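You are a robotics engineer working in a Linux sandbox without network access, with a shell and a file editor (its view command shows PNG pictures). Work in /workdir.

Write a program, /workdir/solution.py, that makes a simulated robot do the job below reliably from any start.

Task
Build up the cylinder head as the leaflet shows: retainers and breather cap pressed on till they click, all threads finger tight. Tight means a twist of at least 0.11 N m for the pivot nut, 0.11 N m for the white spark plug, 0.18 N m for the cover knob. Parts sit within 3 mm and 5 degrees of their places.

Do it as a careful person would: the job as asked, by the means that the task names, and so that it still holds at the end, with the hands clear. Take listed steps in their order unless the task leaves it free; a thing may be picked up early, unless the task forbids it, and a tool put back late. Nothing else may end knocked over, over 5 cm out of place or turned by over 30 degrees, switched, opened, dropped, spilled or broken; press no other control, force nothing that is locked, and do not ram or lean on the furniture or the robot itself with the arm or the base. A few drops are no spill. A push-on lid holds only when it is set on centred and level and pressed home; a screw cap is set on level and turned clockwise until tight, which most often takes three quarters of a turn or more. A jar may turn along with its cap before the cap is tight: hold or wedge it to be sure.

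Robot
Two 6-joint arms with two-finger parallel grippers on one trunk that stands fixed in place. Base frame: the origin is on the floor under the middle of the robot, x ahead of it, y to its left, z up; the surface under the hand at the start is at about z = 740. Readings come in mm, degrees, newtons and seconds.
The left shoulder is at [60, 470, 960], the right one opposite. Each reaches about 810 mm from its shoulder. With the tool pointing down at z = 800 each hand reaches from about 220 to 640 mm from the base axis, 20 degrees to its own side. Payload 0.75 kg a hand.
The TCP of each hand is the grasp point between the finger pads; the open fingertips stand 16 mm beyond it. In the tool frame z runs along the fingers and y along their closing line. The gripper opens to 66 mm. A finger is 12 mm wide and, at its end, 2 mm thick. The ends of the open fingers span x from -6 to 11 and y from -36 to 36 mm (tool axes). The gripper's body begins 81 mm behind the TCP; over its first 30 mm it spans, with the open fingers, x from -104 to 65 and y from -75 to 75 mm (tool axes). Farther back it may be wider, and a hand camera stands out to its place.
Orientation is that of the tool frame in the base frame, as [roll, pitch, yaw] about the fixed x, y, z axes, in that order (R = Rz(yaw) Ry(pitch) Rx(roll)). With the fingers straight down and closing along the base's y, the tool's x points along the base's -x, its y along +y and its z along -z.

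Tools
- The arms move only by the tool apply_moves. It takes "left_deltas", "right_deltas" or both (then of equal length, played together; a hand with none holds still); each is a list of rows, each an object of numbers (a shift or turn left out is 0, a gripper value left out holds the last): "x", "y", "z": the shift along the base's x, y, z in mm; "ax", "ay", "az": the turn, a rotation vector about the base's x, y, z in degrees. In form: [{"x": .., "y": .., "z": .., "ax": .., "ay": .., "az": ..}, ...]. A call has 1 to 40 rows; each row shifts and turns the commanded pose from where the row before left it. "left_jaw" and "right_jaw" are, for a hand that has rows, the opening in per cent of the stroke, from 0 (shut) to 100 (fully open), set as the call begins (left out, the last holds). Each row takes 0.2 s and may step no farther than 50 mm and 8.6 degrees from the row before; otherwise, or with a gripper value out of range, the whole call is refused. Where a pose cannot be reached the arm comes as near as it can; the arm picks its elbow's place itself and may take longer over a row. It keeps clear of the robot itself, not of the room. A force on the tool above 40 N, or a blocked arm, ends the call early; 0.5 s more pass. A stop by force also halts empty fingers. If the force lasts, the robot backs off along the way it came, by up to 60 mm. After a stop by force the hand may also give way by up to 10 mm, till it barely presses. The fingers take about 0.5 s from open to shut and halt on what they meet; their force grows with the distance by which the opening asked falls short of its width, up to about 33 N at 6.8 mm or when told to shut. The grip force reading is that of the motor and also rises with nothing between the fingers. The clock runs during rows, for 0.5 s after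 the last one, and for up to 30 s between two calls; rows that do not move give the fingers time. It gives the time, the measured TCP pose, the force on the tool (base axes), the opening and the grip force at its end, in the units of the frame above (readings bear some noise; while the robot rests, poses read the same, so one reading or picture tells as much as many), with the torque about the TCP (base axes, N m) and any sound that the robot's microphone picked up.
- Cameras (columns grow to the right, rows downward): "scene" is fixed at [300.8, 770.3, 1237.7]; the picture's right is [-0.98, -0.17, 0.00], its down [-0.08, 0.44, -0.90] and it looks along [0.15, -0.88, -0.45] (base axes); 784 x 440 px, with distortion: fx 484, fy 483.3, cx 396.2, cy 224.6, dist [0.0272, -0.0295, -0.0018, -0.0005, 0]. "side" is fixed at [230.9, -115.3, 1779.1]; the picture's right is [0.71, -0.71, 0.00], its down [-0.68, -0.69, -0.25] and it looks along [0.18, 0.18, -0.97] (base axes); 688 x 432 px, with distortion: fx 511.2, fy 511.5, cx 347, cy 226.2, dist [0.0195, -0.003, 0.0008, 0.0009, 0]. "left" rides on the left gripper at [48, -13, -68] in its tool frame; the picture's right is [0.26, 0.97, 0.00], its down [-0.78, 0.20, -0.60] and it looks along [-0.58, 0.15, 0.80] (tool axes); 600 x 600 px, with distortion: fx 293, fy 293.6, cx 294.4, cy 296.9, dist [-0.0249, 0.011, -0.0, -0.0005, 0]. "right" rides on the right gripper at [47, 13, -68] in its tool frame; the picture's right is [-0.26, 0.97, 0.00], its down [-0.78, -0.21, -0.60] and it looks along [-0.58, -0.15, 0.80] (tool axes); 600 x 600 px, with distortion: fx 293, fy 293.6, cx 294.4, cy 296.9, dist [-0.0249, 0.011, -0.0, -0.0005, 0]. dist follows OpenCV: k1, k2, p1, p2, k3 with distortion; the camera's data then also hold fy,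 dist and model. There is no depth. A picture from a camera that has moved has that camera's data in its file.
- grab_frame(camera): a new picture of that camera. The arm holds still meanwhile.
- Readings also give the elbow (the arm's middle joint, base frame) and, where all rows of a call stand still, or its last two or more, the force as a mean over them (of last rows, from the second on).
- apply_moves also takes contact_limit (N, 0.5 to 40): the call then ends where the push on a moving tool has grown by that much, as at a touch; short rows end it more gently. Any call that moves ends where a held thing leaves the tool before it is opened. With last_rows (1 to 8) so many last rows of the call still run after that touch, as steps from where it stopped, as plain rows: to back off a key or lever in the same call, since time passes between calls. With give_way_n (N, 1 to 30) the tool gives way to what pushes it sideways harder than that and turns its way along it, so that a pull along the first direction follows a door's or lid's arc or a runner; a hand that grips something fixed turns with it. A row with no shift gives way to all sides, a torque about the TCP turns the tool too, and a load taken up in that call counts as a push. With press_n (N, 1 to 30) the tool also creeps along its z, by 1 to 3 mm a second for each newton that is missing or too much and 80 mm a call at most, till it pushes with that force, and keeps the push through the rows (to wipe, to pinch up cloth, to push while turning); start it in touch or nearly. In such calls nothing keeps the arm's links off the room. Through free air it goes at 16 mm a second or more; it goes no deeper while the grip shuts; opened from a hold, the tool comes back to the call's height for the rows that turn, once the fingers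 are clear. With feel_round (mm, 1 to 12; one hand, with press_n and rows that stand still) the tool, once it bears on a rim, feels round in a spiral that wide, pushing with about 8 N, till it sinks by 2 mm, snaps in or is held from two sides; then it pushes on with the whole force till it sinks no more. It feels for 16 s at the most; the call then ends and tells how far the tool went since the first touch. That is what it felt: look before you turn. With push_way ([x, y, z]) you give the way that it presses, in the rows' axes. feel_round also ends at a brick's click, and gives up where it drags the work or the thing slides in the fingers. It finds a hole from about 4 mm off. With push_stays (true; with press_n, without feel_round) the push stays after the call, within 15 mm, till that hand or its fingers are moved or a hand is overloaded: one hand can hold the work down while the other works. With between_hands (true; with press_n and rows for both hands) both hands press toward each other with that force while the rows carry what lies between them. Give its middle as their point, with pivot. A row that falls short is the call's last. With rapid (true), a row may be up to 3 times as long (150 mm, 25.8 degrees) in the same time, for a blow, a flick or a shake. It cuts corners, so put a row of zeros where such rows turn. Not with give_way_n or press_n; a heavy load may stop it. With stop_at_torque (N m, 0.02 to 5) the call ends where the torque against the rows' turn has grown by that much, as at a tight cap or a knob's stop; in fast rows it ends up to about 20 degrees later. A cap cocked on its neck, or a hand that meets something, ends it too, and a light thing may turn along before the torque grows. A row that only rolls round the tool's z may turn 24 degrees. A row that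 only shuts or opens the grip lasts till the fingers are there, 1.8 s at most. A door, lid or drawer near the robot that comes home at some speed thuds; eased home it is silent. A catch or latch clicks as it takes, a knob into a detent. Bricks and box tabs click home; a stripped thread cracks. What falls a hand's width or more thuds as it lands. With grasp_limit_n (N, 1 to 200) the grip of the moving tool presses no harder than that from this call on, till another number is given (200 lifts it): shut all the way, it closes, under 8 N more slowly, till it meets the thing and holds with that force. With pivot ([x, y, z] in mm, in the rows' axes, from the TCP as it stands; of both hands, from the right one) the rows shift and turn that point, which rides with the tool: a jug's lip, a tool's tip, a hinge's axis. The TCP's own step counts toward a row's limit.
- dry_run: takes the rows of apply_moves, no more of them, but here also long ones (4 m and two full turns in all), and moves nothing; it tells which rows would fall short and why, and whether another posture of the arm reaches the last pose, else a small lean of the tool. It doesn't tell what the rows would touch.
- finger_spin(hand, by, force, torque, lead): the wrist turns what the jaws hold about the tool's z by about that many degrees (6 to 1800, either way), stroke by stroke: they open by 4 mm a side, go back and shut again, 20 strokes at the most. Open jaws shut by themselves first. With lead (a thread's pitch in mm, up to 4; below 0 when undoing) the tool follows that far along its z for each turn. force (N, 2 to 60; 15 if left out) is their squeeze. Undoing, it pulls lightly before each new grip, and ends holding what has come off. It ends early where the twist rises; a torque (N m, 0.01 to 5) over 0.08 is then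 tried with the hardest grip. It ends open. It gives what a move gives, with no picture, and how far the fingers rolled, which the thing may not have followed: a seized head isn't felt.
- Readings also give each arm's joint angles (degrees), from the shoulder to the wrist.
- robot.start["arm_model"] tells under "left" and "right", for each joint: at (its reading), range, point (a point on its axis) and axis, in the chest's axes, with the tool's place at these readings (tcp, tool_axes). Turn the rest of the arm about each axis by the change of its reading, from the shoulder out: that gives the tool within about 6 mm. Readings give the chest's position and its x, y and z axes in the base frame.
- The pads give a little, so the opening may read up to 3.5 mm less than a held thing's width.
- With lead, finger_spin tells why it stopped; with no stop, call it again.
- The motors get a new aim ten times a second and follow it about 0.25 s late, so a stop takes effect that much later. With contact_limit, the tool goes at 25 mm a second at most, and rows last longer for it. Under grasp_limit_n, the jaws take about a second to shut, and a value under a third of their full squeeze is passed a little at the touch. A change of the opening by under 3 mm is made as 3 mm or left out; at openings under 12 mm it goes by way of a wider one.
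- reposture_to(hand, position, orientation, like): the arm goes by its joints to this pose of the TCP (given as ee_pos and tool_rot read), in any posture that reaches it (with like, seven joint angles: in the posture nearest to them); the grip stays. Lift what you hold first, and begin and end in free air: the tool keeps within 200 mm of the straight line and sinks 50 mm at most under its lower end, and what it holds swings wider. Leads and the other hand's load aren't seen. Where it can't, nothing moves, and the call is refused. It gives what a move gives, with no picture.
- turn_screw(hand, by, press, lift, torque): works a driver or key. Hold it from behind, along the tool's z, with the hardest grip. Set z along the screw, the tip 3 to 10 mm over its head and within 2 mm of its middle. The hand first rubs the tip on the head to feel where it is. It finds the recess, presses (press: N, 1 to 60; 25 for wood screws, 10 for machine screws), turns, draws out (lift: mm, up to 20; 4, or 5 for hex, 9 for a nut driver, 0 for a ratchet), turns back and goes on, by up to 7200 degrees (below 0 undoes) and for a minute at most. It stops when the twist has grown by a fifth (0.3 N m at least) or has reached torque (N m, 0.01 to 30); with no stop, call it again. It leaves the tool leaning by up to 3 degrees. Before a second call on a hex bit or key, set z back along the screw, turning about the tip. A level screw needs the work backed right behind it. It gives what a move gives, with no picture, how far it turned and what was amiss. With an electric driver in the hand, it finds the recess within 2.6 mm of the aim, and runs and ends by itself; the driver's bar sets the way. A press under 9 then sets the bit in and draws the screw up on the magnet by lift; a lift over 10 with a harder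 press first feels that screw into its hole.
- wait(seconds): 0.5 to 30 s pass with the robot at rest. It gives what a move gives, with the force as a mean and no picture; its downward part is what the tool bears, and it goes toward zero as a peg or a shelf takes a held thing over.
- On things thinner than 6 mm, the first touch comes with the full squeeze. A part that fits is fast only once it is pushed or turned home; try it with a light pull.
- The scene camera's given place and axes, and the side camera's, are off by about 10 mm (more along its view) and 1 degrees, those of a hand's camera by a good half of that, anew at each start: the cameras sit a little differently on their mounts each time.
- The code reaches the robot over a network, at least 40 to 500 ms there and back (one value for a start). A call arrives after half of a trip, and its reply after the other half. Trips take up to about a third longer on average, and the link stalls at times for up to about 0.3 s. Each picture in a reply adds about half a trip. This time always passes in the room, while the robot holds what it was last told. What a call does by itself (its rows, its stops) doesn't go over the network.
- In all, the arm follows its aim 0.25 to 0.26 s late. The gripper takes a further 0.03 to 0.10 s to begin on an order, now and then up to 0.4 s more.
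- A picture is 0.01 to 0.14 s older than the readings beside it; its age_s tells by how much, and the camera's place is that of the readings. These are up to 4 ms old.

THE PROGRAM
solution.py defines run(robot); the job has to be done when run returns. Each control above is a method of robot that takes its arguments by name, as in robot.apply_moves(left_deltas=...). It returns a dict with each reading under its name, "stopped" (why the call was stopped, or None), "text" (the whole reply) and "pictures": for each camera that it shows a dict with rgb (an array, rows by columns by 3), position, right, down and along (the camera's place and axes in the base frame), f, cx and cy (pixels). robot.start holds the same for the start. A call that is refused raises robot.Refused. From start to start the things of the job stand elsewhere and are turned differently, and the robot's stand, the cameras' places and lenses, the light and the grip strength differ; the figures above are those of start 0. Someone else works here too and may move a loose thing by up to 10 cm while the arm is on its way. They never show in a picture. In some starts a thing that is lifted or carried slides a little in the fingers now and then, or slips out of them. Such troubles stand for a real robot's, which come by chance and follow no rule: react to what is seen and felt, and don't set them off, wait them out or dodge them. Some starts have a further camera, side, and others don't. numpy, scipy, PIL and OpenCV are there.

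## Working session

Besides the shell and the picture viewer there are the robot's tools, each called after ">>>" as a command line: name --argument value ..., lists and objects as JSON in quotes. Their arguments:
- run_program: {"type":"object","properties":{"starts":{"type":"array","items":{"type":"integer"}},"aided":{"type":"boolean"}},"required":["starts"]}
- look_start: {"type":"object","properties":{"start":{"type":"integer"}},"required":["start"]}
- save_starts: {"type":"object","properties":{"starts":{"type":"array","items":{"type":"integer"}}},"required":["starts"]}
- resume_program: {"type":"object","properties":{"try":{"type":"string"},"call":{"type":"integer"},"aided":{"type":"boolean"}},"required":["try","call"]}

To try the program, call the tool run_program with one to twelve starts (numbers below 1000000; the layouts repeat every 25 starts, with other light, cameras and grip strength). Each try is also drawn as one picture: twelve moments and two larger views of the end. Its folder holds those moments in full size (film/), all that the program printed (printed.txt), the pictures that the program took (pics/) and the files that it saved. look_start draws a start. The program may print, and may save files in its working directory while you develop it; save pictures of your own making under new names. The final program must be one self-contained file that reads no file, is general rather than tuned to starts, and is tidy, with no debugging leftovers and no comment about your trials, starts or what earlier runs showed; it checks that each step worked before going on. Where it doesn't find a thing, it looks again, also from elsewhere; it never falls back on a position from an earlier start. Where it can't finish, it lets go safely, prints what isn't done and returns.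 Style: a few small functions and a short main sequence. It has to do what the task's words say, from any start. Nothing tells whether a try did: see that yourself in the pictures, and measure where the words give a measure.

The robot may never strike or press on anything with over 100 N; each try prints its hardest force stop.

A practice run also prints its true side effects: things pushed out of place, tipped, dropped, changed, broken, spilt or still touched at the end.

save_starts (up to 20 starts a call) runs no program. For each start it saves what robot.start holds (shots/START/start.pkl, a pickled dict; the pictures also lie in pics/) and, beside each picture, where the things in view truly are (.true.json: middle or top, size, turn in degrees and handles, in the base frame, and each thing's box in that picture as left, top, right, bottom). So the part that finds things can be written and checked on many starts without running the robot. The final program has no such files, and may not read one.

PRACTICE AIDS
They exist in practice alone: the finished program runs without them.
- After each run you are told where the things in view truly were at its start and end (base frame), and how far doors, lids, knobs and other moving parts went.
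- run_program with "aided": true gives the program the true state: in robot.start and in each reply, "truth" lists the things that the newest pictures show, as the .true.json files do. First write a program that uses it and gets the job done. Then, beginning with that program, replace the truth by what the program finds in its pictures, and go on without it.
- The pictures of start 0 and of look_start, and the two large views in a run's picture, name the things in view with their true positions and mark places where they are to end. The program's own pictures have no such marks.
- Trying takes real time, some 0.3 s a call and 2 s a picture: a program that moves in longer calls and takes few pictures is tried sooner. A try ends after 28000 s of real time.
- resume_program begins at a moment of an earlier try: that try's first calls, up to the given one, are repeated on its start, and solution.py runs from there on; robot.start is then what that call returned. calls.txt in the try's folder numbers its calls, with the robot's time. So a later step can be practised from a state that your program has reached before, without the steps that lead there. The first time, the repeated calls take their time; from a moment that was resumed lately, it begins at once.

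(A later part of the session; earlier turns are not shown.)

```bash
cd /workdir; cat src/arm.py
```

```text
from find import *

# ---------------------------------------------------------------- moving and looking

SLACK = np.array([0.22, 0.6, 0.42, 0.08, 0.05, 0.17])
STIFFNESS = np.array([43, 265, 227, 10, 37, 10])
JOG = np.array([0, 0, 0, 0, 0, 3])  # a brief roll makes the arm take up the smallest of steps
PAD = np.array([3.5, 0, 10])


class Setback(Exception):
    """A step went otherwise than planned."""


def sag(q):
    return np.array([0, -norm(forward(q)[:2, 3]) / 445, -0.6 * np.sin(np.radians(q[1] + q[2])), 0, 0, 0])


def slab(profile, half_width):
    return np.array([(x, y, z) for x, z in profile for y in (-half_width, half_width)], float)


HOUSING = Shape([slab([(-19, -81), (19, -81), (-19, -106), (19, -106)], 76),
                 slab([(19, -84), (54, -81), (65, -92), (54, -103), (19, -100)], 26),
                 slab([(-32, -100), (32, -100), (-32, -225), (32, -225)], 32),
                 slab([(-32, -122), (-102, -104), (-120, -132), (-32, -160)], 27)], step=9)
BODY = np.vstack([HOUSING.corners, HOUSING.rows[:, :3], HOUSING.skin[HOUSING.skin[:, 5] > -0.5, :3]])
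FINGER_RINGS = np.array([fingers(0, length)[0][4:] for length in (0, 0.15, 0.3, 0.5, 0.75, 1, 1.3, 1.6, 1.9, 2.2)])
FINGER = np.vstack([*FINGER_RINGS, *(FINGER_RINGS + np.roll(FINGER_RINGS, 1, 1)) / 2])


def finger_points(gap):
    """Points all over both fingers, tips first, for one gap or for each of several."""
    one = FINGER + np.multiply.outer(gap, [Y / 2])
    return np.stack([one, one * (1, -1, 1)], -2).reshape(*np.shape(gap), -1, 3)


def away(tool):
    """The steepest way up that passes between the fingers."""
    return unit(Z - tool[2, 1] * tool[:3, 1])


def raised(q, rise):
    """Joints with the wrist that much higher, and drawn in where the reach ends."""
    tool = forward(q)
    wrist = tool[:3, 3] - HAND * tool[:3, 2] + rise * Z
    out = norm(wrist[:2])
    wrist[:2] *= min(out - 0.25 * rise, np.sqrt(max(590 ** 2 - wrist[2] ** 2, 0))) / out
    high = inverse(pose(wrist + HAND * tool[:3, 2], tool[:3, :3]))
    return np.r_[high[:3], q[3], np.clip(q[4] + (q - high)[1:3].sum() * (abs(q[3]) < 45), *LIMITS[4]), q[5]]


def rows_needed(first, last):
    """How many even steps of the joints keep each step of the tool within a row's limits."""
    marks = [forward(q) for q in np.linspace(first, last, 7)]
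    ways = [inv(a) @ b for a, b in zip(marks, marks[1:])]
    return max(np.abs(last - first).sum() / 14, *(6 * max(norm(way[:3, 3]) / 38, norm(turn_vector(way)) / 6.8) for way in ways))


class Arm:
    """One arm and its camera. Poses are in the work frame; `hold` is that of the held part in the tool's."""

    def __init__(self, robot, side):
        self.robot, self.side, start = robot, side, robot.start
        self.shoulder = np.round(np.add(start["chest position"], start["arm_model"][side]["point"][1]))
        self.held, self.parked, self.clicks, self.whim, self.sight = None, False, 0, np.zeros(6), 1
        self.read(start)
        self.aim, self.bias, self.command = self.q, np.zeros(6), None
        self.mount = inv(pose(self.shoulder) @ forward(self.q)) @ Picture(start["pictures"][side]).pose

    def set_out(self, work, scene, mate):
        self.scene, self.mate, self.cal = scene, mate, Calibration(pose(-self.shoulder) @ work, self.mount)
        self.anchor()

    def read(self, reply):
        roll, pitch, yaw = reply[self.side + "_tool_rot"]
        q = inverse(pose(reply[self.side + "_ee_pos"] - self.shoulder, turn(yaw * Z) @ turn(pitch * Y) @ turn(roll * X)))
        told = np.array(reply[self.side + "_joint angles"])[[0, 1, 3, 4, 5, 6]]
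        told = told * ((-1, 1, 1, -1, 1, -1) if self.side == "left" else 1)
        self.q = told if np.abs(q - told).max() > 0.5 else q
        self.gap, self.reply = reply[self.side + "_finger_gap"], reply
        self.listen(reply)

    def listen(self, reply):
        heard = str(reply.get("heard"))
        self.clicks += heard.count("snap") + heard.count("click") - heard.count("pop")

    @property
    def tool(self):
        return self.cal.tool(self.q)

    @property
    def load(self):
        """The pose of the held part."""
        return self.tool @ self.hold

    def bodies(self):
        """The corners of the fingers, the pieces of the hand and the forearm."""
        tool, upper = self.tool, self.cal.base() @ pose(rotation=turn(self.q[0] * Z) @ turn((self.q[1] + BEND) * Y))
        forearm = np.vstack([post(38, -38, 38, sides=6) + end for end in (apply(upper, UPPER * Z), apply(tool, -HAND * Z))])
        return [apply(tool, corners) for corners in (*fingers(self.gap, 2.2, 0.5), *HOUSING.bodies)] + [forearm]

    def joints(self, tools):
        """The readings at which the tool truly has these poses."""
        return inverse(inv(self.cal.base()) @ tools) - self.cal.offset()

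    def call(self, name, **arguments):
        try:
            self.read(getattr(self.robot, name)(**arguments))
        except self.robot.Refused as refusal:
            raise Setback(str(refusal)) from None
        return self.reply["stopped"]

    def anchor(self):
        """Moves are relative to a commanded pose that no reading shows; this sets it to a known one."""
        self.aim, self.command = self.q, forward(self.q + sag(self.q) + self.bias)
        turns = Rotation.from_matrix(self.command[:3, :3]).as_euler("xyz", degrees=True)
        self.call("reposture_to", hand=self.side, position=list(self.command[:3, 3] + self.shoulder),
                  orientation=list(turns), like=self.reply[self.side + "_joint angles"])

    def move(self, path, pace=1.0, pause=0, rest=1, jaw=None, push=np.zeros(6), learn=0.4, **options):
        """Run through joint targets, leading each joint by its friction's slack, and at last by `push`.

        The share `learn` of what the joints then fall short is put down to sag and not to a touch.
        """
        start, here, aims = self.q, self.q, [self.aim]
        for n, q in enumerate(path):
            q = q + push * (n == len(path) - 1)
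            first, last = aims[-1], q + np.sign(q - here) * (np.abs(q - here) > 0.04) * SLACK
            count = int(rows_needed(first, last) / pace) + 1
            aims += [first + (last - first) * (k + 1) / count for k in range(count)]
            here = q
        if len(path) and np.abs(aims[-1] - aims[-2]).max() < 2 and learn:
            aims.insert(-1, aims[-1] + JOG)
        poses = [self.command] + [forward(q + sag(q) + self.bias) for q in aims[1:]]
        steps = [np.r_[(b - a)[:3, 3], turn_vector(b @ inv(a))] for a, b in zip(poses, poses[1:])]
        rows = [{}] * pause + [dict(zip(("x", "y", "z", "ax", "ay", "az"), map(float, row))) for row in steps] + [{}] * rest
        if jaw is not None:
            options[self.side + "_jaw"] = float(np.clip(100 * jaw / STROKE, 0, 100))
        if pace > 1:
            options["rapid"] = True
        for k in range(0, len(rows), 40):
            if stop := self.call("apply_moves", **{self.side + "_deltas": rows[k:k + 40]}, **options):
                self.anchor()
                raise Setback(stop)
        self.aim, self.command = aims[-1], poses[-1]
        stirred = np.where(np.abs(self.q - start) > 0.05, 1, 0.5)
        self.bias = np.clip(self.bias + learn * stirred * np.clip(here - self.q, -1, 1), -1, 1)

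    def grip(self, gap):
        self.move([], rest=3, jaw=gap, learn=0)

    def relax(self):
        """Stop pressing on whatever the hand touches."""
        if (np.abs(self.aim - self.q) - SLACK).max() > 0.3:
            self.move([self.q], learn=0)

    def lean_on(self, force, point):
        """How far each joint must be aimed beyond its place for a point of the tool to push with this force."""
        here = apply(self.tool, point)
        levers = [(apply(self.cal.tool(self.q + np.degrees(1e-3) * e), point) - here) for e in np.eye(6)]
        return np.degrees(np.array(levers) @ force / STIFFNESS)

    def steer(self, goal, point=PAD, leeway=1.0):
        """Joint targets that bring a point of the tool to its place, sparing the large, sticky joints."""
        def miss(q):
            tool = self.cal.tool(q)
            return np.r_[apply(tool, point) - apply(goal, point), turn_vector(tool @ inv(goal))] / (0.2, 0.2, leeway / 2, 0.6, 0.6, 0.6)

        exact, options = self.through([goal], point)[0], []
        rate = np.transpose([(miss(exact + 0.1 * e) - miss(exact)) * 10 for e in np.eye(6)])
        for large in itertools.product((False, True), repeat=3):
            free = np.r_[large, True, True, True]
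            q = np.where(free, exact, self.q)
            q[free] -= np.linalg.solve(rate[:, free].T @ rate[:, free] + np.eye(free.sum()) / 4, rate[:, free].T @ rate @ (q - exact))
            options.append((norm(rate @ (q - exact)) ** 2 + free @ (5, 2, 8, 0, 0, 0), q))
        return min(options, key=lambda option: option[0])[1]

    def through(self, tools, point=PAD):
        """Joint targets for these poses; where a joint ends or would swing round, the tool leans a little about the point."""
        def miss(q):
            now = self.cal.tool(q)
            return np.r_[apply(now - tool, point), turn_vector(now @ inv(tool)), (q - path[-1]) / 25]

        path = [self.q.clip(*LIMITS.T)]
        for tool, q in zip(tools, self.joints(np.array(tools))):
            if not allowed(q) or np.abs(q - path[-1]).max() > 50:
                q = least_squares(miss, path[-1], bounds=LIMITS.T, max_nfev=30).x
                if norm(miss(q)[:6]) > 6:
                    raise Setback("a pose is out of reach")
            path.append(q)
        return np.array(path[1:])

    def line(self, goal):
        """Joint targets along the straight way to a pose."""
        start = self.tool
        shift, spin = (goal - start)[:3, 3], turn_vector(goal @ inv(start))
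        count = int(max(norm(shift) / 20, norm(spin) / 6)) + 1
        return self.through([pose(start[:3, 3] + t * shift, turn(t * spin) @ start[:3, :3]) for t in np.arange(1, count + 1) / count])

    def reach(self, goal, point=PAD, leeway=1.0, **options):
        """Go straight to a pose, with care for where that point of the tool ends."""
        self.move([*self.line(goal)[:-1], self.steer(goal, point, leeway)], **options)

    def rise(self, height):
        """Up from the work, making sure that the hand does get there."""
        goal = lifted(self.tool, height, Z if self.held else away(self.tool))
        for _ in range(3):
            self.move(self.line(goal) if allowed(self.joints(goal)) else [raised(self.q, height)], learn=0)
            if (goal - self.tool)[2, 3] < 8:
                return
        raise Setback("the hand does not come free")

    def travel(self, goal, jaw=None):
        """Go to joint angles by the lowest way that keeps clear of the room and of the other arm."""
        points = np.vstack([BODY, finger_points(round(self.gap)), finger_points(round(jaw or self.gap))])
        if self.held:
            points = np.vstack([points, apply(self.hold, self.held.kind.hull)])
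        solids = self.scene.obstacles(self.held) + [faces(body) for body in self.mate.bodies()]

        def room(q):
            return depth_outside(solids, apply(self.cal.tool(q), points)).min()

        for caution in (1, 0.4, 0.1):
            if room(self.q) < 5 / caution:
                self.rise(40)
            need = caution * max(1, min(22, room(self.q) - 3, room(goal) - 3))
            for up, down in sorted(itertools.product((0, 40, 80, 130, 190, 260), repeat=2), key=sum):
                path = [raised(self.q, up)] * (up > 0) + [raised(goal, down)] * (down > 0) + [goal]
                legs = zip([self.q] + path, path)
                if all(room(a + t * (b - a)) > need for a, b in legs for t in np.linspace(1, 0, int(np.abs(b - a).max() / 2) + 2)):
                    return self.move(path, jaw=jaw, rest=2, learn=0.2)
        raise Setback("there is no free way")

    def park(self):
        self.travel(np.array([-10 * np.sign(self.shoulder[1]), -25, 125, 0, 70, 0]))
        self.parked = True

    def wake(self):
        self.cal.loosen(2 * self.parked)
        self.parked = False

    def snap(self):
        reply = self.robot.grab_frame(camera=self.side)
        picture = Picture(reply["pictures"][self.side])
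        self.listen(reply)
        q = inverse(pose(-self.shoulder) @ picture.pose @ inv(self.mount))
        if np.abs(q - self.q).max() < 2:
            self.q = q
        self.cal.travel(self.q)
        return picture

    def orient(self, picture):
        """Correct the calibration from the fixtures in a picture; where they fit poorly, the board may have shifted."""
        def frame_of(state):
            return inv(self.cal.tool(self.q, state) @ self.cal.seat(state))

        loose = copy.copy(self.cal)
        self.cal.loosen(0.1)
        share = self.cal.learn(picture, self.scene.fixtures, frame_of)
        if share < np.clip(self.sight - 0.08, 0.5, 0.65):
            loose.loosen(8)
            if (other := loose.learn(picture, self.scene.fixtures, frame_of)) > max(0.62, share + 0.1):
                self.cal, share = loose, other
        self.sight = picture.share = share

    def frame(self, picture):
        """Note in a picture where the camera and the hands are."""
        if self.held:
            self.held.pose = self.load
        bodies = self.bodies()[:2] + ([] if self.mate.parked else self.mate.bodies())
        picture.pose, picture.hands = self.tool @ self.cal.seat(), [faces(body) for body in bodies]

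    def look(self, part=None, fit_fingers=False):
        """A picture for seeing that part; its pose is fitted to the fixtures in it."""
        picture = self.snap()
        if fit_fingers:
            self.cal.learn(picture, finger_outline(self.gap), lambda state: inv(self.cal.seat(state)), 0.82)
        self.frame(picture)
        picture.blind = moved(picture.hands + self.scene.part_solids(), inv(picture.pose))
        self.orient(picture)
        self.frame(picture)
        self.scene.screen(picture, part)
        note("look", self, picture, part)  # dev
        return picture

    def looks(self, part):
        """That picture, and the other hand's too if it is watching."""
        pictures = [arm.look(part) for arm in (self, self.mate) if not arm.parked]
        return pictures[:1] + [picture for picture in pictures[1:] if picture.share > 0.5]
```

```bash
cd /workdir; cat src/plan.py
```

```text
from arm import *

# ---------------------------------------------------------------- choosing grips

HOVER, STEEPEST = 50, 56
AWKWARD = 50    # cost of a grasp from which it is worth moving the board
ASTRAY = 43     # how far from its place the board may be left
# The tool's pose in the part's frame as the fingers come, and when they have squared the part up.
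Grasp = namedtuple("Grasp", "tool hold width gap fee")
Ends = namedtuple("Ends", "poses fees lift lean final turning", defaults=[False])     # where a part may be let go
Plan = namedtuple("Plan", "cost arm start grasp ends", defaults=(np.inf, None, None, None, None))


def leaning(frame, lean, spot=PAD):
    """The tool pointing down a frame's z, with a spot of it at the origin; a positive lean lowers the camera."""
    return frame @ pose(rotation=turn(-lean * Y) @ DOWN) @ pose(-spot)


def spun(frame, count=24):
    """A pose turned step by step clockwise round its z."""
    return np.array([frame @ pose(rotation=turn(-360 * k / count * Z)) for k in range(count)])


def span(kind, tools, margin):
    """How wide the fingers must be, at each of these poses in the part's frame, to keep a margin from it."""
    skin = kind.shape.skin[:, :3]
    x, y, z = apply_each(inv(tools), np.vstack([skin[::1 + len(skin) // 700], kind.hull])).transpose(2, 0, 1)
    back = (15 - z).clip(0)
    swept = (z < 15 + margin) & (x > -1.3 - 0.36 * back - margin) & (x < 8.4 + 0.19 * back + margin) & (np.abs(y) < 45)
    return 2 * (np.where(swept, np.abs(y) - 0.1 * back, 0).max(1) + margin)


@cache
def grasps(kind, askew=False):
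    """The ways to take a part in which both fingers bite, and touch it only where they should; as one Grasp of arrays."""
    leans = np.array([leaning(np.eye(4), lean, PAD + back * Z) for back in (0, 2.2, 4.5) for lean in range(-180, 180, 9)])
    slants = (0, 10, -10, 20, -20, 32, -32, 46, -46, 60, -60)
    skews = list(itertools.product(slants[:5], [0], slants) if kind.turns < 3 else itertools.product(slants, [0], [0]))
    found = []
    for grip in kind.grips:
        holds = grip.frame @ leans
        snug = np.flatnonzero(span(kind, holds, 0) < grip.width + 4)
        pads = np.array([[(x, side * (grip.width / 2 - 3), z) for x in (0, 3.5, 7) for z in (13.8, 11)] for side in (1, -1)])
        for skew in skews if askew else skews[:1]:
            tools = grip.frame @ pose(rotation=turn(skew)) @ leans[snug]
            bite = np.max([depth_outside(kind.shape.solids, apply_each(tools, pad)).min(1) for pad in pads], 0)
            gaps, fee = span(kind, tools, 1.5).clip(grip.width + 3), grip.fee + 50 * np.tanh(norm(skew) / 45) ** 2 + abs(skew[0]) / 3
            for k, more in itertools.product(np.flatnonzero((bite < 0.3) & (gaps < STROKE - 4)), (9, 4)):
                found.append((tools[k], holds[snug[k]], grip.width, min(gaps[k] + more, STROKE), fee + (0, 3, 9)[snug[k] // 40]))
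    return Grasp(*map(np.array, zip(*found)))


def strain(arm, tools, lift=HOVER, lean=STEEPEST):
    """How awkward each pose is for the arm, which must be able to rise from it and may lean that far."""
    costs, tilt = np.full(len(tools), np.inf), angle(tools[:, :3, 2], -Z)
    k = np.flatnonzero((tilt < lean + 0.5) & (norm(tools[:, :3, 3] - HAND * tools[:, :3, 2] - arm.cal.base()[:3, 3], axis=1) < 620))
    if len(k):
        q, high = arm.joints(np.vstack([tools[k], lifted(tools[k], lift)])).reshape(2, -1, 6)
        free = allowed(q, 5) & allowed(high, 3) & (np.abs(q - high).max(1) < 50)
        k, q, elbow = k[free], q[free], np.minimum(q, high + 6)[free, 2]
        overhead = angle(tools[k, :3, :3] @ (PAD - arm.mount[:3, 3]), -Z)
        costs[k] = (np.maximum(50 - elbow, 0) / 12) ** 2 + (q[:, 3] / 70) ** 2 + (26 / q[:, 4]) ** 4 + (q[:, 5] / 130) ** 4
        costs[k] += (tilt[k] / 22) ** 2 + 3 * np.exp(-(overhead / 15) ** 2) + np.abs(q - arm.q).sum(1) / 150 + 6 * np.sin(q @ arm.whim) ** 2
    return costs


def cramp(relief, tools, gaps):
    """How near the hand comes to things on its way down to each of these poses."""
    points, ways = apply_each(tools, finger_points(gaps)), unit(Z - tools[:, 2, 1:2] * tools[:, :3, 1])[:, None]
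    body = np.minimum(relief.room(apply_each(tools, BODY)), relief.room(apply_each(tools, HOUSING.corners) + HOVER * ways))
    touch = relief.room(points)
    finger = np.min([relief.room(points + height * ways) for height in (6, 15, 40)], 0)
    cost = 40 / body.clip(1) ** 1.4 + 8 / finger.clip(0.5) + 20 * (0.4 - touch).clip(0)
    return np.where((body >= 3) & (touch >= -1.5) & (finger >= 0) & (points[..., 2] > floor_height(points)).all(1), cost, np.inf)


def cheapest(arm, relief, tools, gap, fees=0, lift=HOVER, lean=STEEPEST, limit=np.inf):
    """The cost and the number of the best of these poses of the tool, if that is under the limit."""
    costs, best = fees + strain(arm, tools, lift, lean), (limit, None)
    for batch in np.array_split(np.argsort(costs), range(20, len(costs), 200)):
        batch = batch[costs[batch] + 1.5 < best[0]]
        if not len(batch):
            break
        best = min(best, *zip(costs[batch] + cramp(relief, tools[batch], gap), batch), key=lambda found: found[0])
    return best if best[1] is not None else (np.inf, None)


def giving(arm, relief, ends, hold, width, limit=np.inf):
    """The cost and the number of the best end; a part that gets a first turn there has to go on through the next three."""
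    tools = ends.poses @ hold
    onward = sum(np.roll(strain(arm, tools, 0), -k) for k in (1, 2, 3)) / 6 if ends.turning else 0
    return cheapest(arm, relief, tools, width + 5, ends.fees + onward, ends.lift, ends.lean, limit)


def takings(arm, relief, part, grasp):
    """The cost, the part's pose and the grasp's number for each way in which the arm can take it, the cheap ones first."""
    starts, count = part.kind.alike(part.pose), len(grasp.fee)
    tools = (starts[:, None] @ grasp.tool).reshape(-1, 4, 4)
    costs, ready = strain(arm, tools) + np.tile(grasp.fee, len(starts)), []
    order = np.argsort(costs)[:np.isfinite(costs).sum()]
    for n in range(0, len(order), 400):
        batch, bound = order[n:n + 400], costs[order[n + 400]] + 1.5 if n + 400 < len(order) else np.inf
        ready = sorted([*ready, *zip(costs[batch] + cramp(relief, tools[batch], grasp.gap[batch % count]), batch)])
        yield from ((cost, starts[k // count], k % count) for cost, k in ready if cost < bound)
        ready = [(cost, k) for cost, k in ready if bound <= cost < np.inf]


def goal_ends(part):
    """The poses from which a part settles into its place."""
    kind = part.kind
    poses, fees = spun(part.seat(), 24 if kind.turns > 2 else kind.turns), np.zeros(1)
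    if kind is GASKET:      # no finger fits between it and the lip, so its far side is set down and the near one let fall
        slopes = (4.5, 6, 8, 11)
        tips = [pose(0.5 * way + Z) @ about(part.goal[:3, 3] - way * (44 + 10 * abs(way[0] * way[1])), slope * np.cross(way, Z))
                for slope in slopes for way in ring(1, 0, sides=8)]
        poses, fees = np.vstack([tip @ poses for tip in tips]), np.repeat(slopes, 16) * 3 - 13
    return Ends(poses, fees, kind.clear + 15 - kind.loose, kind.lean, True, kind is NUT)


def free_spots(arms, relief, kind):
    """A few bare spots of the board: those that suit both arms, and those that suit each."""
    spots = np.mgrid[-160:101:10, -335:336:10, 0:1].reshape(3, -1).T * 1.0
    taken = relief.tops[1].reshape(relief.SIZE) > 0.5
    room = cv2.distanceTransform(np.uint8(~taken), cv2.DIST_L2, 5)[tuple(relief.cells(spots).T)] * relief.CELL
    free = (room > kind.breadth / 2 + 20) & (np.abs(spots[:, :2] - BOARD_MIDDLE) < np.divide(BOARD_SIZE, 2) - 15 - kind.size / 6).all(1)
    spots, crowding = spots[free, :2], np.maximum(kind.size / 2 + 35 - room[free], 0)
    reach = [np.abs(norm(spots - arm.cal.base()[:2, 3], axis=1) - 430) + 2 * crowding for arm in arms]
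    chosen = []
    for cost, count in zip([np.max(reach, 0), *reach], (4, 6, 8)):
        for spot in spots[np.argsort(cost)]:
            if len(chosen) < count and all(norm(spot - other) > 50 for other in chosen):
                chosen.append(spot)
    return chosen


def aside_ends(arms, scene, part):
    """The poses in which a part may be set aside, each with the cost of bringing it from there to its place."""
    kind, relief, goal = part.kind, scene.relief(part), goal_ends(part)
    rests = [rest for rest in kind.rests if angle(rest[:, 2], Z) < 130 and (rest is kind.rests[0] or angle(part.pose[:3, 2], Z) > 55)]
    stands = [(spot, turn(yaw * Z), rest) for spot in free_spots(arms, relief, kind) for yaw in range(0, 360, 30) for rest in rests]
    stands = [(spot, yaw, rest) for spot, yaw, rest in stands
              if relief.room(apply_each(lifted(resting(kind, spot[None], (yaw @ rest)[None])[0], 9), kind.hull)) >= 4.5]
    if not stands:
        raise Setback("there is no free spot on the board")
    spots, yaws, rests = map(np.array, zip(*stands))

    def poses(tilt):
        frames = resting(kind, spots, yaws @ turn(tilt) @ rests)[0]
        return (frames[:, None] @ kind.alike(np.eye(4))).reshape(-1, 4, 4)

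    settled, onward, plain = poses(0 * X), 100 + angle(rests[:, :, 2], Z), grasps(kind)
    for arm, (_, hold, width, gap, fee) in itertools.product(arms, list(zip(*plain))[::2]):
        cost = fee + giving(arm, relief, goal, hold, width)[0]
        if cost < np.inf:
            tools = settled @ hold
            low = apply_each(tools, np.vstack([finger_points(gap)[:8], HOUSING.corners - 5 * Z]))[..., 2].min(1) < 0.3
            onward = np.minimum(onward, cost + np.where(low, np.inf, strain(arm, tools)).reshape(len(spots), -1).min(1))
    tilts = np.unique([share * kind.topple * axis for share in (-1, -0.5, 0, 0.5, 1) for axis in (X, 1.5 * Y * (kind is ROCKER))], axis=0)
    unsteady = np.where((rests == kind.rests[0]).all((1, 2)), 1 / 4, 5)
    fees = [np.repeat(onward + unsteady * norm(tilt), len(settled) // len(spots)) for tilt in tilts]
    return Ends(np.vstack([poses(tilt) for tilt in tilts]), np.concatenate(fees) + 14, 45, STEEPEST, False)


def plain_ends(arm, scene):
    """The poses of the held part with the hand upright over a bare spot, as low as it can go."""
    kind = arm.held.kind
    height = np.vstack([finger_points(arm.gap), apply(arm.hold, kind.hull)])[:, 2].max() + 1.5
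    tools = [spun(pose((*spot, height))) @ pose(rotation=DOWN) for spot in free_spots([arm], scene.relief(arm.held), kind)]
    return Ends(np.reshape(tools, (-1, 4, 4)) @ arm.hold, 0, 45, STEEPEST, False)


def transfer(arms, scene, part, ends, grasp, best=Plan()):
    """The best plan for taking the part to one of the ends."""
    before, after = scene.relief(), scene.relief(part)
    for arm in arms:
        tried = set()
        for cost, start, k in takings(arm, before, part, grasp):
            if cost + ends.fees.min() + 1.5 >= best.cost or len(tried) > 150:
                break
            if grasp.hold[k].tobytes() not in tried:
                tried.add(grasp.hold[k].tobytes())
                cost += giving(arm, after, ends, grasp.hold[k], grasp.width[k], best.cost - cost)[0]
                best = Plan(cost, arm, start, Grasp(*[column[k] for column in grasp]), ends) if cost < best.cost else best
    return best


def choose(arms, scene, part):
    """Straight to its place if that goes well, or else by way of a spot on the board."""
    plan = transfer(arms, scene, part, goal_ends(part), grasps(part.kind))
    if plan.cost > 32:
        plan = transfer(arms, scene, part, goal_ends(part), grasps(part.kind, True), plan)
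        with suppress(Setback):
            plan = transfer(arms, scene, part, aside_ends(arms, scene, part), grasps(part.kind, True), plan)
    if plan.arm is None:
        scene.refute(part)
        raise Setback("no hand can take the " + part.kind.name)
    return plan


def approach(arms, relief, tools, gap, fees=0):
    """The better arm for these poses of the tool, and its best one."""
    cost, k, arm = min(((*cheapest(arm, relief, tools, gap, fees, lift=40), arm) for arm in arms), key=lambda found: found[0])
    return (arm, tools[k]) if cost < np.inf else (None, None)


def stations(arm, point, distances, leans, aside):
    """Poses of the tool that have a point in view, that far aside of the picture's middle; and where the camera then is from there."""
    spots = [apply(arm.mount, distance * unit((0, -aside, 1))) * (1, 0, 1) for distance in distances]
    tools = np.vstack([leaning(spun(pose(point)), lean, spot) for spot in spots for lean in leans])
    return tools, apply_each(tools, arm.mount[None, :3, 3])[:, 0] - point


def screened(solids, point, eyes):
    return np.any([behind(solid, point, eyes) for solid in solids], 0)


def vantage(arms, scene, point, distance, side=None):
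    """An arm and a pose from which its camera has a good view of a point, past the fingers, and from that side if one is given."""
    tools, sights = stations(arms[0], point, [distance], (0, 12, 24, 36), 0.36)
    fees = 20 * screened(scene.obstacles(), point + 12 * Z, point + sights) + (0 if side is None else (angle(sights, side) / 12) ** 2)
    return approach(arms, scene.relief(), tools, STROKE, fees)


def outlook(arm, rest):
    """A pose from which the idle arm sees the other's load come down to its rest: from another side, and well clear of it."""
    worker, part = arm.mate, arm.mate.held
    entry = lifted(rest, part.kind.ledge - part.kind.loose)
    point, hand = apply(entry, part.kind.middle), worker.bodies()
    tools, sights = stations(arm, point, (185, 230, 285), (12, 27, 42), 0.2)
    swept = [faces(np.vstack([body + (rest - worker.load)[:3, 3], body + 35 * Z])) for body in hand]
    clear = depth_outside(swept, apply_each(tools, np.vstack([BODY, finger_points(STROKE)]))).min(1) > 25
    clear &= angle(sights * (1, 1, 0), (arm.cal.base()[:3, 3] - point) * (1, 1, 0)) < 80
    screens = [faces(body + (entry - worker.load)[:3, 3]) for body in hand] + arm.scene.obstacles(part)
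    probes = apply(entry, part.kind.hull[::len(part.kind.hull) // 15])
    fees = 30 * np.mean([screened(screens, probe, point + sights) for probe in probes], 0) + norm(sights, axis=1) / 15
    fees += 14 * (unit(sights) @ unit((worker.tool @ worker.mount - worker.load)[:3, 3] - part.kind.middle)) ** 2 + 10 * unit(sights)[:, 2] ** 2
    _, k = cheapest(arm, arm.scene.relief(part), tools, STROKE, np.where(clear, fees, np.inf), lift=20, lean=70)
    return None if k is None else tools[k]


def stroke(arms, scene, part):
    """An arm, and poses of its tool in the part's frame that turn it clockwise as far as goes well."""
    (_, height, width), relief, options = part.kind.thread, scene.relief(part), [(np.inf, None, None)]
    for arm, lean in itertools.product(arms, range(0, 37, 6)):
        tools = leaning(spun(pose(height * Z)), lean)
        placed = pose(part.goal[:3, 3], part.pose[:3, :3]) @ tools
        costs, q = strain(arm, placed, 40) + cramp(relief, placed, 1.16 * width + 7) + lean / 6, arm.joints(placed)
        for first, count in itertools.product(range(24), (4, 8, 12, 16)):
            span = (first + np.arange(count + 1)) % 24
            if np.abs(np.diff(q[span], axis=0)).max() < 40:
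                options.append((costs[span].mean() + 40 / count, arm, tools[span]))
    cost, arm, tools = min(options, key=lambda option: option[0])
    if arm is None:
        raise Setback("no hand can turn the " + part.kind.name)
    return arm, tools


def hardship(arms, scene, part, shift=np.zeros(3)):
    """The cost of taking a part when its turn comes, were the board shifted by that much."""
    arms, scene, n = [copy.copy(arm) for arm in arms], copy.copy(scene), scene.parts.index(part)
    scene.parts = [copy.copy(other) for other in scene.parts]
    for earlier in scene.parts[:n]:
        earlier.pose = earlier.goal
    scene.follow(pose(shift))
    for arm in arms:
        arm.cal = copy.copy(arm.cal)
        arm.cal.follow(pose(shift))
    relief, cost = scene.relief(), 4 * AWKWARD
    for askew, arm in itertools.product((False, True), arms):
        if cost > AWKWARD / 2:
            cost = min(cost, next(takings(arm, relief, scene.parts[n], grasps(part.kind, askew)), [cost])[0])
    return cost


def handle(arm, scene, way):
    """The cost and pose of the hand's best hold on the head for drawing it that way, the width there, and the tight part it holds, if any."""
    rockers, nuts = ([part for part in scene.parts if part.kind is kind] for kind in (ROCKER, NUT))
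    spots = [(nut.goal[:3, 3] + (0.5 + 6 * rocker.placed) * Z, 8, None) for rocker, nut in zip(rockers, nuts) if not nut.placed]
    tight = [part for part in scene.parts if part.kind.thread and part.done]
    spots = spots or [((part.goal @ part.kind.grips[0].frame)[:3, 3], part.kind.grips[0].width, part) for part in tight[-1:]]
    skews, relief, options = np.arange(-30, 31, 10), scene.relief(), [(np.inf, None, None, None)]
    for spot, width, part in spots:
        tools = np.array([leaning(pose(spot, turn((bearing(way) + side + skew) * Z)), lean)
                          for skew in skews for side in (90, -90) for lean in range(-45, 46, 9)])
        cost, k = cheapest(arm, relief, tools, width + 14, np.repeat((skews / 10) ** 2, len(tools) // len(skews)), lift=40)
        options += [(cost, tools[k], width, part)] if k is not None else []
    return min(options, key=lambda option: option[0])


def best_draw(arms, scene, parts):
    """An arm and a shift of the board by which these parts get easier to take, or the board nearer its place; None if none helps.

    An arm is strong enough only toward its shoulder and away from it.
    """
    options = [(0, None, np.zeros(3))]
    for arm, swing in itertools.product(arms, (0, 15, -15)):
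        way = turn(swing * Z) @ unit((arm.cal.base()[:3, 3] - 18 * X) * (1, 1, 0))
        fee = 5 + abs(swing) / 5 + handle(arm, scene, way)[0] / 3
        for shift in np.outer((28, 40, 60, 85, 110, -25, -45, -65), way):
            board, stray = plate(BOARD_SIZE, 0, 0, BOARD_MIDDLE) + shift, shift - scene.home[:3, 3]
            if stray[0] < 5 and stray[1] > -32 and norm(stray) < 115 and depth_outside([faces(scene.deck)], board).min() > -15:
                options.append((fee, arm, shift))
    best = np.inf, None, None
    for fee, arm, shift in options:
        stray = norm(shift - scene.home[:3, 3])
        fee += stray / 8 + 50 * (stray > ASTRAY)
        if fee + 8 * len(parts) < best[0] and (cost := fee + sum(hardship(arms, scene, part, shift) for part in parts)) < best[0]:
            best = cost, arm, shift
    return best[1:]
```

```bash
cd /workdir; cat tools/ed.py tools/ld.py tools/near.py tools/p1.py; cat dev/harness.py; cat tools/st2.sh tools/fall.sh
```

```text
def sub(f,a,b,n=1):
    f=f if '/' in f else f'/workdir/src/{f}.py'
    s=open(f).read();assert s.count(a)>=1,(f,a);open(f,'w').write(s.replace(a,b) if n==0 else s.replace(a,b,n))
def redef(f,name,text):
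    """replace a top-level def or a method by name"""
    import re
    f=f if '/' in f else f'/workdir/src/{f}.py'
    L=open(f).read().split('\n');i=next(k for k,l in enumerate(L) if re.match(rf'\s*(def|class) {name}\b',l));ind=len(L[i])-len(L[i].lstrip())
    j=next((k for k in range(i+1,len(L)) if L[k].strip() and len(L[k])-len(L[k].lstrip())<=ind),len(L))
    while not L[j-1].strip(): j-=1
    if not text:
        while j<len(L) and not L[j].strip(): j+=1
    open(f,'w').write('\n'.join(L[:i]+(text.strip('\n').split('\n') if text else [])+L[j:]))
"""load(run,call) -> team, offline"""
import sys; sys.path[:0]=['/workdir/tools','/workdir/dev']
from over import *
def state_at(run,call):
    first,H,team=U(open(f'/workdir/runs/{run}/state_{call}.pkl','rb')).load();W.H=H
    if team.scene.parts[12].fixture: team.scene.take_in(team.scene.parts[12])
    return team
"""near.py KIND crop scale cols run:call...: crops round the true part of that kind (nearest the camera), no overlay"""
import sys; sys.path[:0]=['/workdir/tools']
from ld import *
k=globals()[sys.argv[1]];crop,sc,cols=int(sys.argv[2]),float(sys.argv[3]),int(sys.argv[4]);EE={};ims=[]
for a in sys.argv[5:]:
    if ':' in a: run,a=a.split(':')
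    E=EE[run]=EE.get(run) or entries(run);e=E[int(a)];p=picture(e)
    F=e['tool']@e['hold'] if e['held']==k.name else min((f for n,f in e['parts'] if n==k.name),key=lambda f:norm(f[:3,3]-p.pose[:3,3]))
    c=p.pixels(apply(inv(p.pose)@F,k.middle));u,v=np.clip(c-crop/2,0,600-crop).astype(int)
    im=cv2.resize((255*(p.rgb[v:v+crop,u:u+crop,::-1]/255.)**.7).astype(np.uint8),None,fx=sc,fy=sc,interpolation=cv2.INTER_CUBIC)[::-1,::-1].copy();cv2.putText(im,a,(4,14),0,.5,(0,255,255));ims.append(im)
ims+=[ims[0]*0]*(-len(ims)%cols);cv2.imwrite('/workdir/v/a.png',np.vstack([np.hstack(ims[k:k+cols]) for k in range(0,len(ims),cols)]))
"""offline planning over layouts with found poses"""
import sys; sys.path[:0]=['/workdir/tools']
from surv import *
from job import *
KINDS={k.name:k for k in NAMES.values()}
FOUND={**pickle.load(open('/workdir/v/foundA.pkl','rb')),**pickle.load(open('/workdir/v/foundB.pkl','rb'))}
def team_for(L):
    T,H=start_truth(L);work=pose(H);S=Scene(apply(inv(work),prism(plate((500,1500),0,-250,(-110,0)),-120)+(60,0,960)));S.stand=FOUND[L][1]
    for name,f,sc,ok,t in FOUND[L][0]:
        p=next(p for p in S.parts if p.kind.name==name and p.pose is None);p.pose=f
    arms=[]
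    for s in('left','right'):
        a=Arm.__new__(Arm);a.side=s;a.shoulder=shoulder(s);a.mount=MOUNT[s];a.scene=S;a.cal=Calibration(pose(-a.shoulder)@work,a.mount);a.q=np.array([-10*np.sign(a.shoulder[1]),-25,125,0,70,0]);a.whim=np.zeros(6);a.held=None;arms.append(a)
    arms[0].mate,arms[1].mate=arms[::-1]
    for a in arms: a.parked=True;a.gap=66
    return arms,S,H
def lean_of(g): return round(np.degrees(np.arctan2(-g.tool[2,0],-g.tool[2,2])))
if __name__=='__main__':
  for L in map(int,sys.argv[1:]):
    arms,S,H=team_for(L);o=[];t0=time.time()
    for part in S.parts:
        k=part.kind;w=k.name.split()[-1][:3]+':'
        try:
            for n in range(4):
                plan=choose(arms,S,part);c,j=giving(plan.arm,S.relief(part),plan.ends,plan.grasp.hold,plan.grasp.width);end=plan.ends.poses[j]
                w+=f"{plan.arm.side[0]}{plan.cost:.0f}/{lean_of(plan.grasp)}"+(f"~{norm(turn_vector(inv(plan.grasp.tool)@plan.grasp.hold)):.0f}" if np.abs(plan.grasp.tool-plan.grasp.hold).max()>.01 else '')+('' if plan.ends.final else f"({end[0,3]:.0f},{end[1,3]:.0f},{angle(end[:3,2],Z):.0f})>")
                if plan.ends.final:
                    if k is GASKET: w+=f"d{end[2,3]-98:.0f}"
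                    break
                rest=min(k.rests,key=lambda r:norm(r[2]-end[2,:3]) if k.turns<3 else min(abs(r[2,2]-e[2,2]) for e in k.alike(end)));best=None
                up=end[2,:3];want=rest[2] if k.turns<3 else (np.sign(up[2])*Z if abs(rest[2,2])>.9 else unit(up*(1,1,0)))
                fix=turn(unit(np.cross(want,up))*angle(want,up));part.pose=resting(k,apply(end,k.middle)[None,:2],(end[:3,:3]@fix)[None])[0][0];part.perched=False
            part.pose=lifted(part.goal,k.loose);part.perched=True
            if k.thread: a,T=stroke(arms,S,part);w+=f" s{a.side[0]}{15*(len(T)-1)}/{angle(T[0][:3,2],-Z):.0f}"
            if k.click:
                tools=np.vstack([leaning(spun(lifted(part.pose,k.click[0])),lean,FINGER_EDGE) for lean in range(9,50,8)]);a,t=approach(arms,S.relief(part),tools,k.click[1]);w+=f" p{angle(t[:3,2],-Z):.0f}" if a else ' NOPRESS'
        except Setback as e: w+=' !!'+str(e)
        part.pose=part.goal;part.perched=True;o.append(w)
    print(L,H[:2],' '.join(o),f'{time.time()-t0:.0f}s',flush=True)
"""Dev wrapper: runs job.py with logging, state saving and resuming. Config in dev/config.py."""
import sys,pickle,time,os,traceback,io; sys.path[:0]=['/workdir/src','/workdir/dev']
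import job
from job import *
from rec import Rec
np.set_printoptions(suppress=True,linewidth=250,precision=1)
NAMES={'valve spring':SPRING,'spring retainer':RETAINER,'push rod':ROD,'rocker arm':ROCKER,'pivot nut':NUT,'white spark plug':PLUG,'cork gasket':GASKET,'rocker cover':COVER,'cover knob':KNOB,'breather cap':CAP}
KINDS={k.name:k for k in NAMES.values()}
class W: first=0;log=None;robot=None;H=None;team=None;t0=time.time();pics={}
def ncalls(): return W.first+sum(e['name']!='note' for e in W.robot.log)
def simtime():
    for e in W.robot.log[::-1]:
        if e['name']!='note' and 'time_s' in e['reply']: return e['reply']['time_s']
    return 0
def say(*a):
    if W.log is None: W.log=open('log.txt','w')
    print(ncalls(),*a,file=W.log,flush=True)
def things(t): return t['things'] if isinstance(t,dict) else (t or [])
def truth():
    for e in W.robot.log[::-1]:
        if e['name']=='grab_frame': return things(e['reply'].get('truth'))
    return things(W.robot.start.get('truth'))
def head():
    for t in truth():
        if 'head' in t['name'] and 'cyl' in t['name']: W.H=np.r_[t['centre'][:2],750];W.yaw=t['yaw']+90
def work(c): return turn(-getattr(W,'yaw',0)*Z)@(np.array(c)-W.H)
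def told(kind,frame):
    if W.H is None or frame is None: return ''
    at=apply(frame,kind.middle);c=[t for t in truth() if NAMES.get(t['name']) is kind]
    if not c: return '|unseen'
    t=min(c,key=lambda t:norm(work(t['centre'])-at));return f"|true {work(t['centre'])} err {at-work(t['centre'])} yaw {(t['yaw']+270)%360-180:.0f} tilt {t['tilt']}"
def show(p): return 'None' if p is None else f"{p[:3,3]} tilt {angle(p[:3,2],Z):.1f} yaw {bearing(p[:,0]):.0f}"
def state(arm):
    r,s=arm.reply,arm.side
    return f"F {r[s+'_force']} T {r[s+'_wrist_torque']} gap {arm.gap} {(r['stopped'] or '')[:90]} {(r.get('heard') or '')[:40]}"
def lean_of(g): return round(np.degrees(np.arctan2(-g.tool[2,0],-g.tool[2,2])))
def short(part): return part.kind.name.split()[-1]
class P(pickle.Pickler):
    def persistent_id(s,o):
        if isinstance(o,Kind): return ('kind',o.name)
        if o is W.robot: return ('robot',)
        if isinstance(o,Shape): return ('fix',)
        if isinstance(o,np.ndarray) and o.size>100000: return ('none',)
class U(pickle.Unpickler):
    def persistent_load(s,p): return KINDS[p[1]] if p[0]=='kind' else W.robot if p[0]=='robot' else fixtures() if p[0]=='fix' else None
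def save(team):
    with open(f'state_{ncalls()}.pkl','wb') as f: P(f).dump((ncalls(),W.H,team))
class Late(BaseException): pass
def hook(tag,*a):
    if tag=='step' and time.time()-W.t0>W.limit: save(a[0]);raise Late
    try: head();hook_(tag,*a)
    except Exception: say('hook error',tag,traceback.format_exc())
def hook_(tag,*a):
    if tag=='lead': pass
    elif tag=='watch': say('  watch',a[0].side,None if a[1] is None else (a[1]@a[0].mount-a[2])[:3,3])
    elif tag in('rocker','straight'): say('  '+tag,f'yaw {a[1]:.1f} {a[2]:.2f}',told(ROCKER,a[0].pose))
    elif tag=='look':
        arm,p,part=a
        W.robot.note(pose=p.pose,seat=arm.cal.seat(),tool=arm.tool,gap=arm.gap,share=p.share,hold=arm.hold if arm.held else None,held=arm.held and arm.held.kind.name,side=arm.side,
                     parts=[(q.kind.name,q.pose) for q in arm.scene.parts if q.pose is not None and q is not arm.held],call=ncalls(),q=arm.q)
        if p.share<.66: say('  weak look',arm.side,p.share)
    elif tag=='step':
        team,part=a;save(team);W.robot.save();say(f'== {short(part)}#{team.scene.parts.index(part)} placed={part.placed} t={simtime():.0f} real={time.time()-W.t0:.0f} cpu={time.process_time():.0f}')
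    elif tag in('survey','search'):
        say(tag)
        for q in a[0].scene.parts if tag=='survey' else a[1:]:
            if not q.perched: say('   ',short(q),show(q.pose),f"{getattr(q,'score',0):.2f}")
    elif tag=='plan':
        part,plan=a;say(' plan',short(part),plan.arm.side,f'cost {plan.cost:.0f} lean {lean_of(plan.grasp)} w {plan.grasp.width} gap {plan.grasp.gap} final {plan.ends.final} tilt {angle((plan.start@plan.grasp.tool)[:3,2],-Z):.0f}')
    elif tag in('confirm','aside'): part=a[0];say(' '+tag,show(part.pose),f"{getattr(part,'score',0):.2f}",told(part.kind,part.pose))
    elif tag=='near': part,share,miss=a;say('  near',f'{share:.2f} miss {miss}',told(part.kind,part.pose))
    elif tag=='gauge':
        arm,share,slid,npic=a;d=inv(arm.grasp)@arm.hold
        W.robot.note(hold=arm.hold,call=ncalls())
        say('  gauge',f'{share:.2f}/{npic}','SLID' if slid else '',show(arm.load),f'dhold {d[:3,3]} {turn_vector(d)} gap {arm.gap}',told(arm.held.kind,arm.load))
    elif tag=='inspect': part,share=a;say(' inspect',f'{share:.2f}',part.placed,show(part.pose),told(part.kind,part.pose))
    elif tag=='setback': say('!! SETBACK',short(a[1]),str(a[2])[:110],state(a[0].active))
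    elif tag=='stroke': arm,part,tools=a;say(' stroke',arm.side,15*(len(tools)-1),f'lean {angle(tools[0][:3,2],-Z):.0f}',arm.joints(part.pose@tools[0]),arm.joints(part.pose@tools[-1]))
    elif tag=='tight': say(' tight',show(a[2]),f'{a[3]:.2f}',a[1].done,told(a[1].kind,a[2]))
    else: say('  '+tag,*[f'{apply(x.tool,PAD)} roll {x.q[5]:.1f} '+state(x) if isinstance(x,Arm) else told(x.kind,x.pose) if isinstance(x,Part) else round(x,2) if isinstance(x,float) else x for x in a])
HOOK[0]=hook;job.print=lambda *a:None
def run(robot):
    C=dict(globals());exec(open('/workdir/dev/config.py').read(),C)
    W.robot=robot=Rec(robot);W.limit=60*C.get('LIMIT',70)
    try:
        if C.get('RESUME'):
            W.first,W.H,team=U(open('/workdir/runs/%s/state_%d.pkl'%C['RESUME'],'rb')).load();robot.note(first=W.first)
            r=robot.wait(seconds=.5)
            for a in team.arms: a.read(r)
        else:
            head();team=Team(robot);team.set_out();survey(team)
        W.team=team
        if 'script' in C: return C['script'](team)
        parts=team.scene.parts
        for n,p in enumerate(parts):
            if C.get('ONLY') and n not in C['ONLY']: p.done=True
        if not C.get('RESUME'):
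            with suppress(Setback): make_room(team,[p for p in parts if not p.done])
        build(team)
        save(team);team.active.park()
        left=[short(p) for p in parts if not p.done];say(f'END t={simtime():.0f} real={time.time()-W.t0:.0f} not done:',left);print('not done',left)
    except Late: say('LATE');print('late')
    except Exception: say(traceback.format_exc());print(traceback.format_exc()[-600:])
    finally: robot.save()
export OMP_NUM_THREADS=1 OPENBLAS_NUM_THREADS=1; cd /workdir
(timeout 550 python3 tools/stub.py $1 $2 > v/a.txt 2>&1 & timeout 550 python3 tools/stub.py $3 $4 > v/b.txt 2>&1; wait)
tail -n 8 v/a.txt; tail -n 8 v/b.txt
for s in $1 $3; do echo "-- $s"; grep -A8 "hook error\|Traceback" /tmp/stub/x_start$s/log.txt | tail -n 20; grep "SETBACK" /tmp/stub/x_start$s/log.txt | sed 's/ F \[.*//; s/^[0-9]* !! SETBACK//' | sort | uniq -c; done
export OMP_NUM_THREADS=1 OPENBLAS_NUM_THREADS=1; cd /workdir; (python3 tools/f2.py A 0 1 2 3 4 5 6 7 8 9 10 11 > v/fa.txt 2>&1 &  python3 tools/f2.py B 13 15 16 17 18 19 20 21 22 23 24 > v/fb.txt 2>&1; wait); cat v/fa.txt v/fb.txt | sed 's/leaf \[[^]]*\]//'
```

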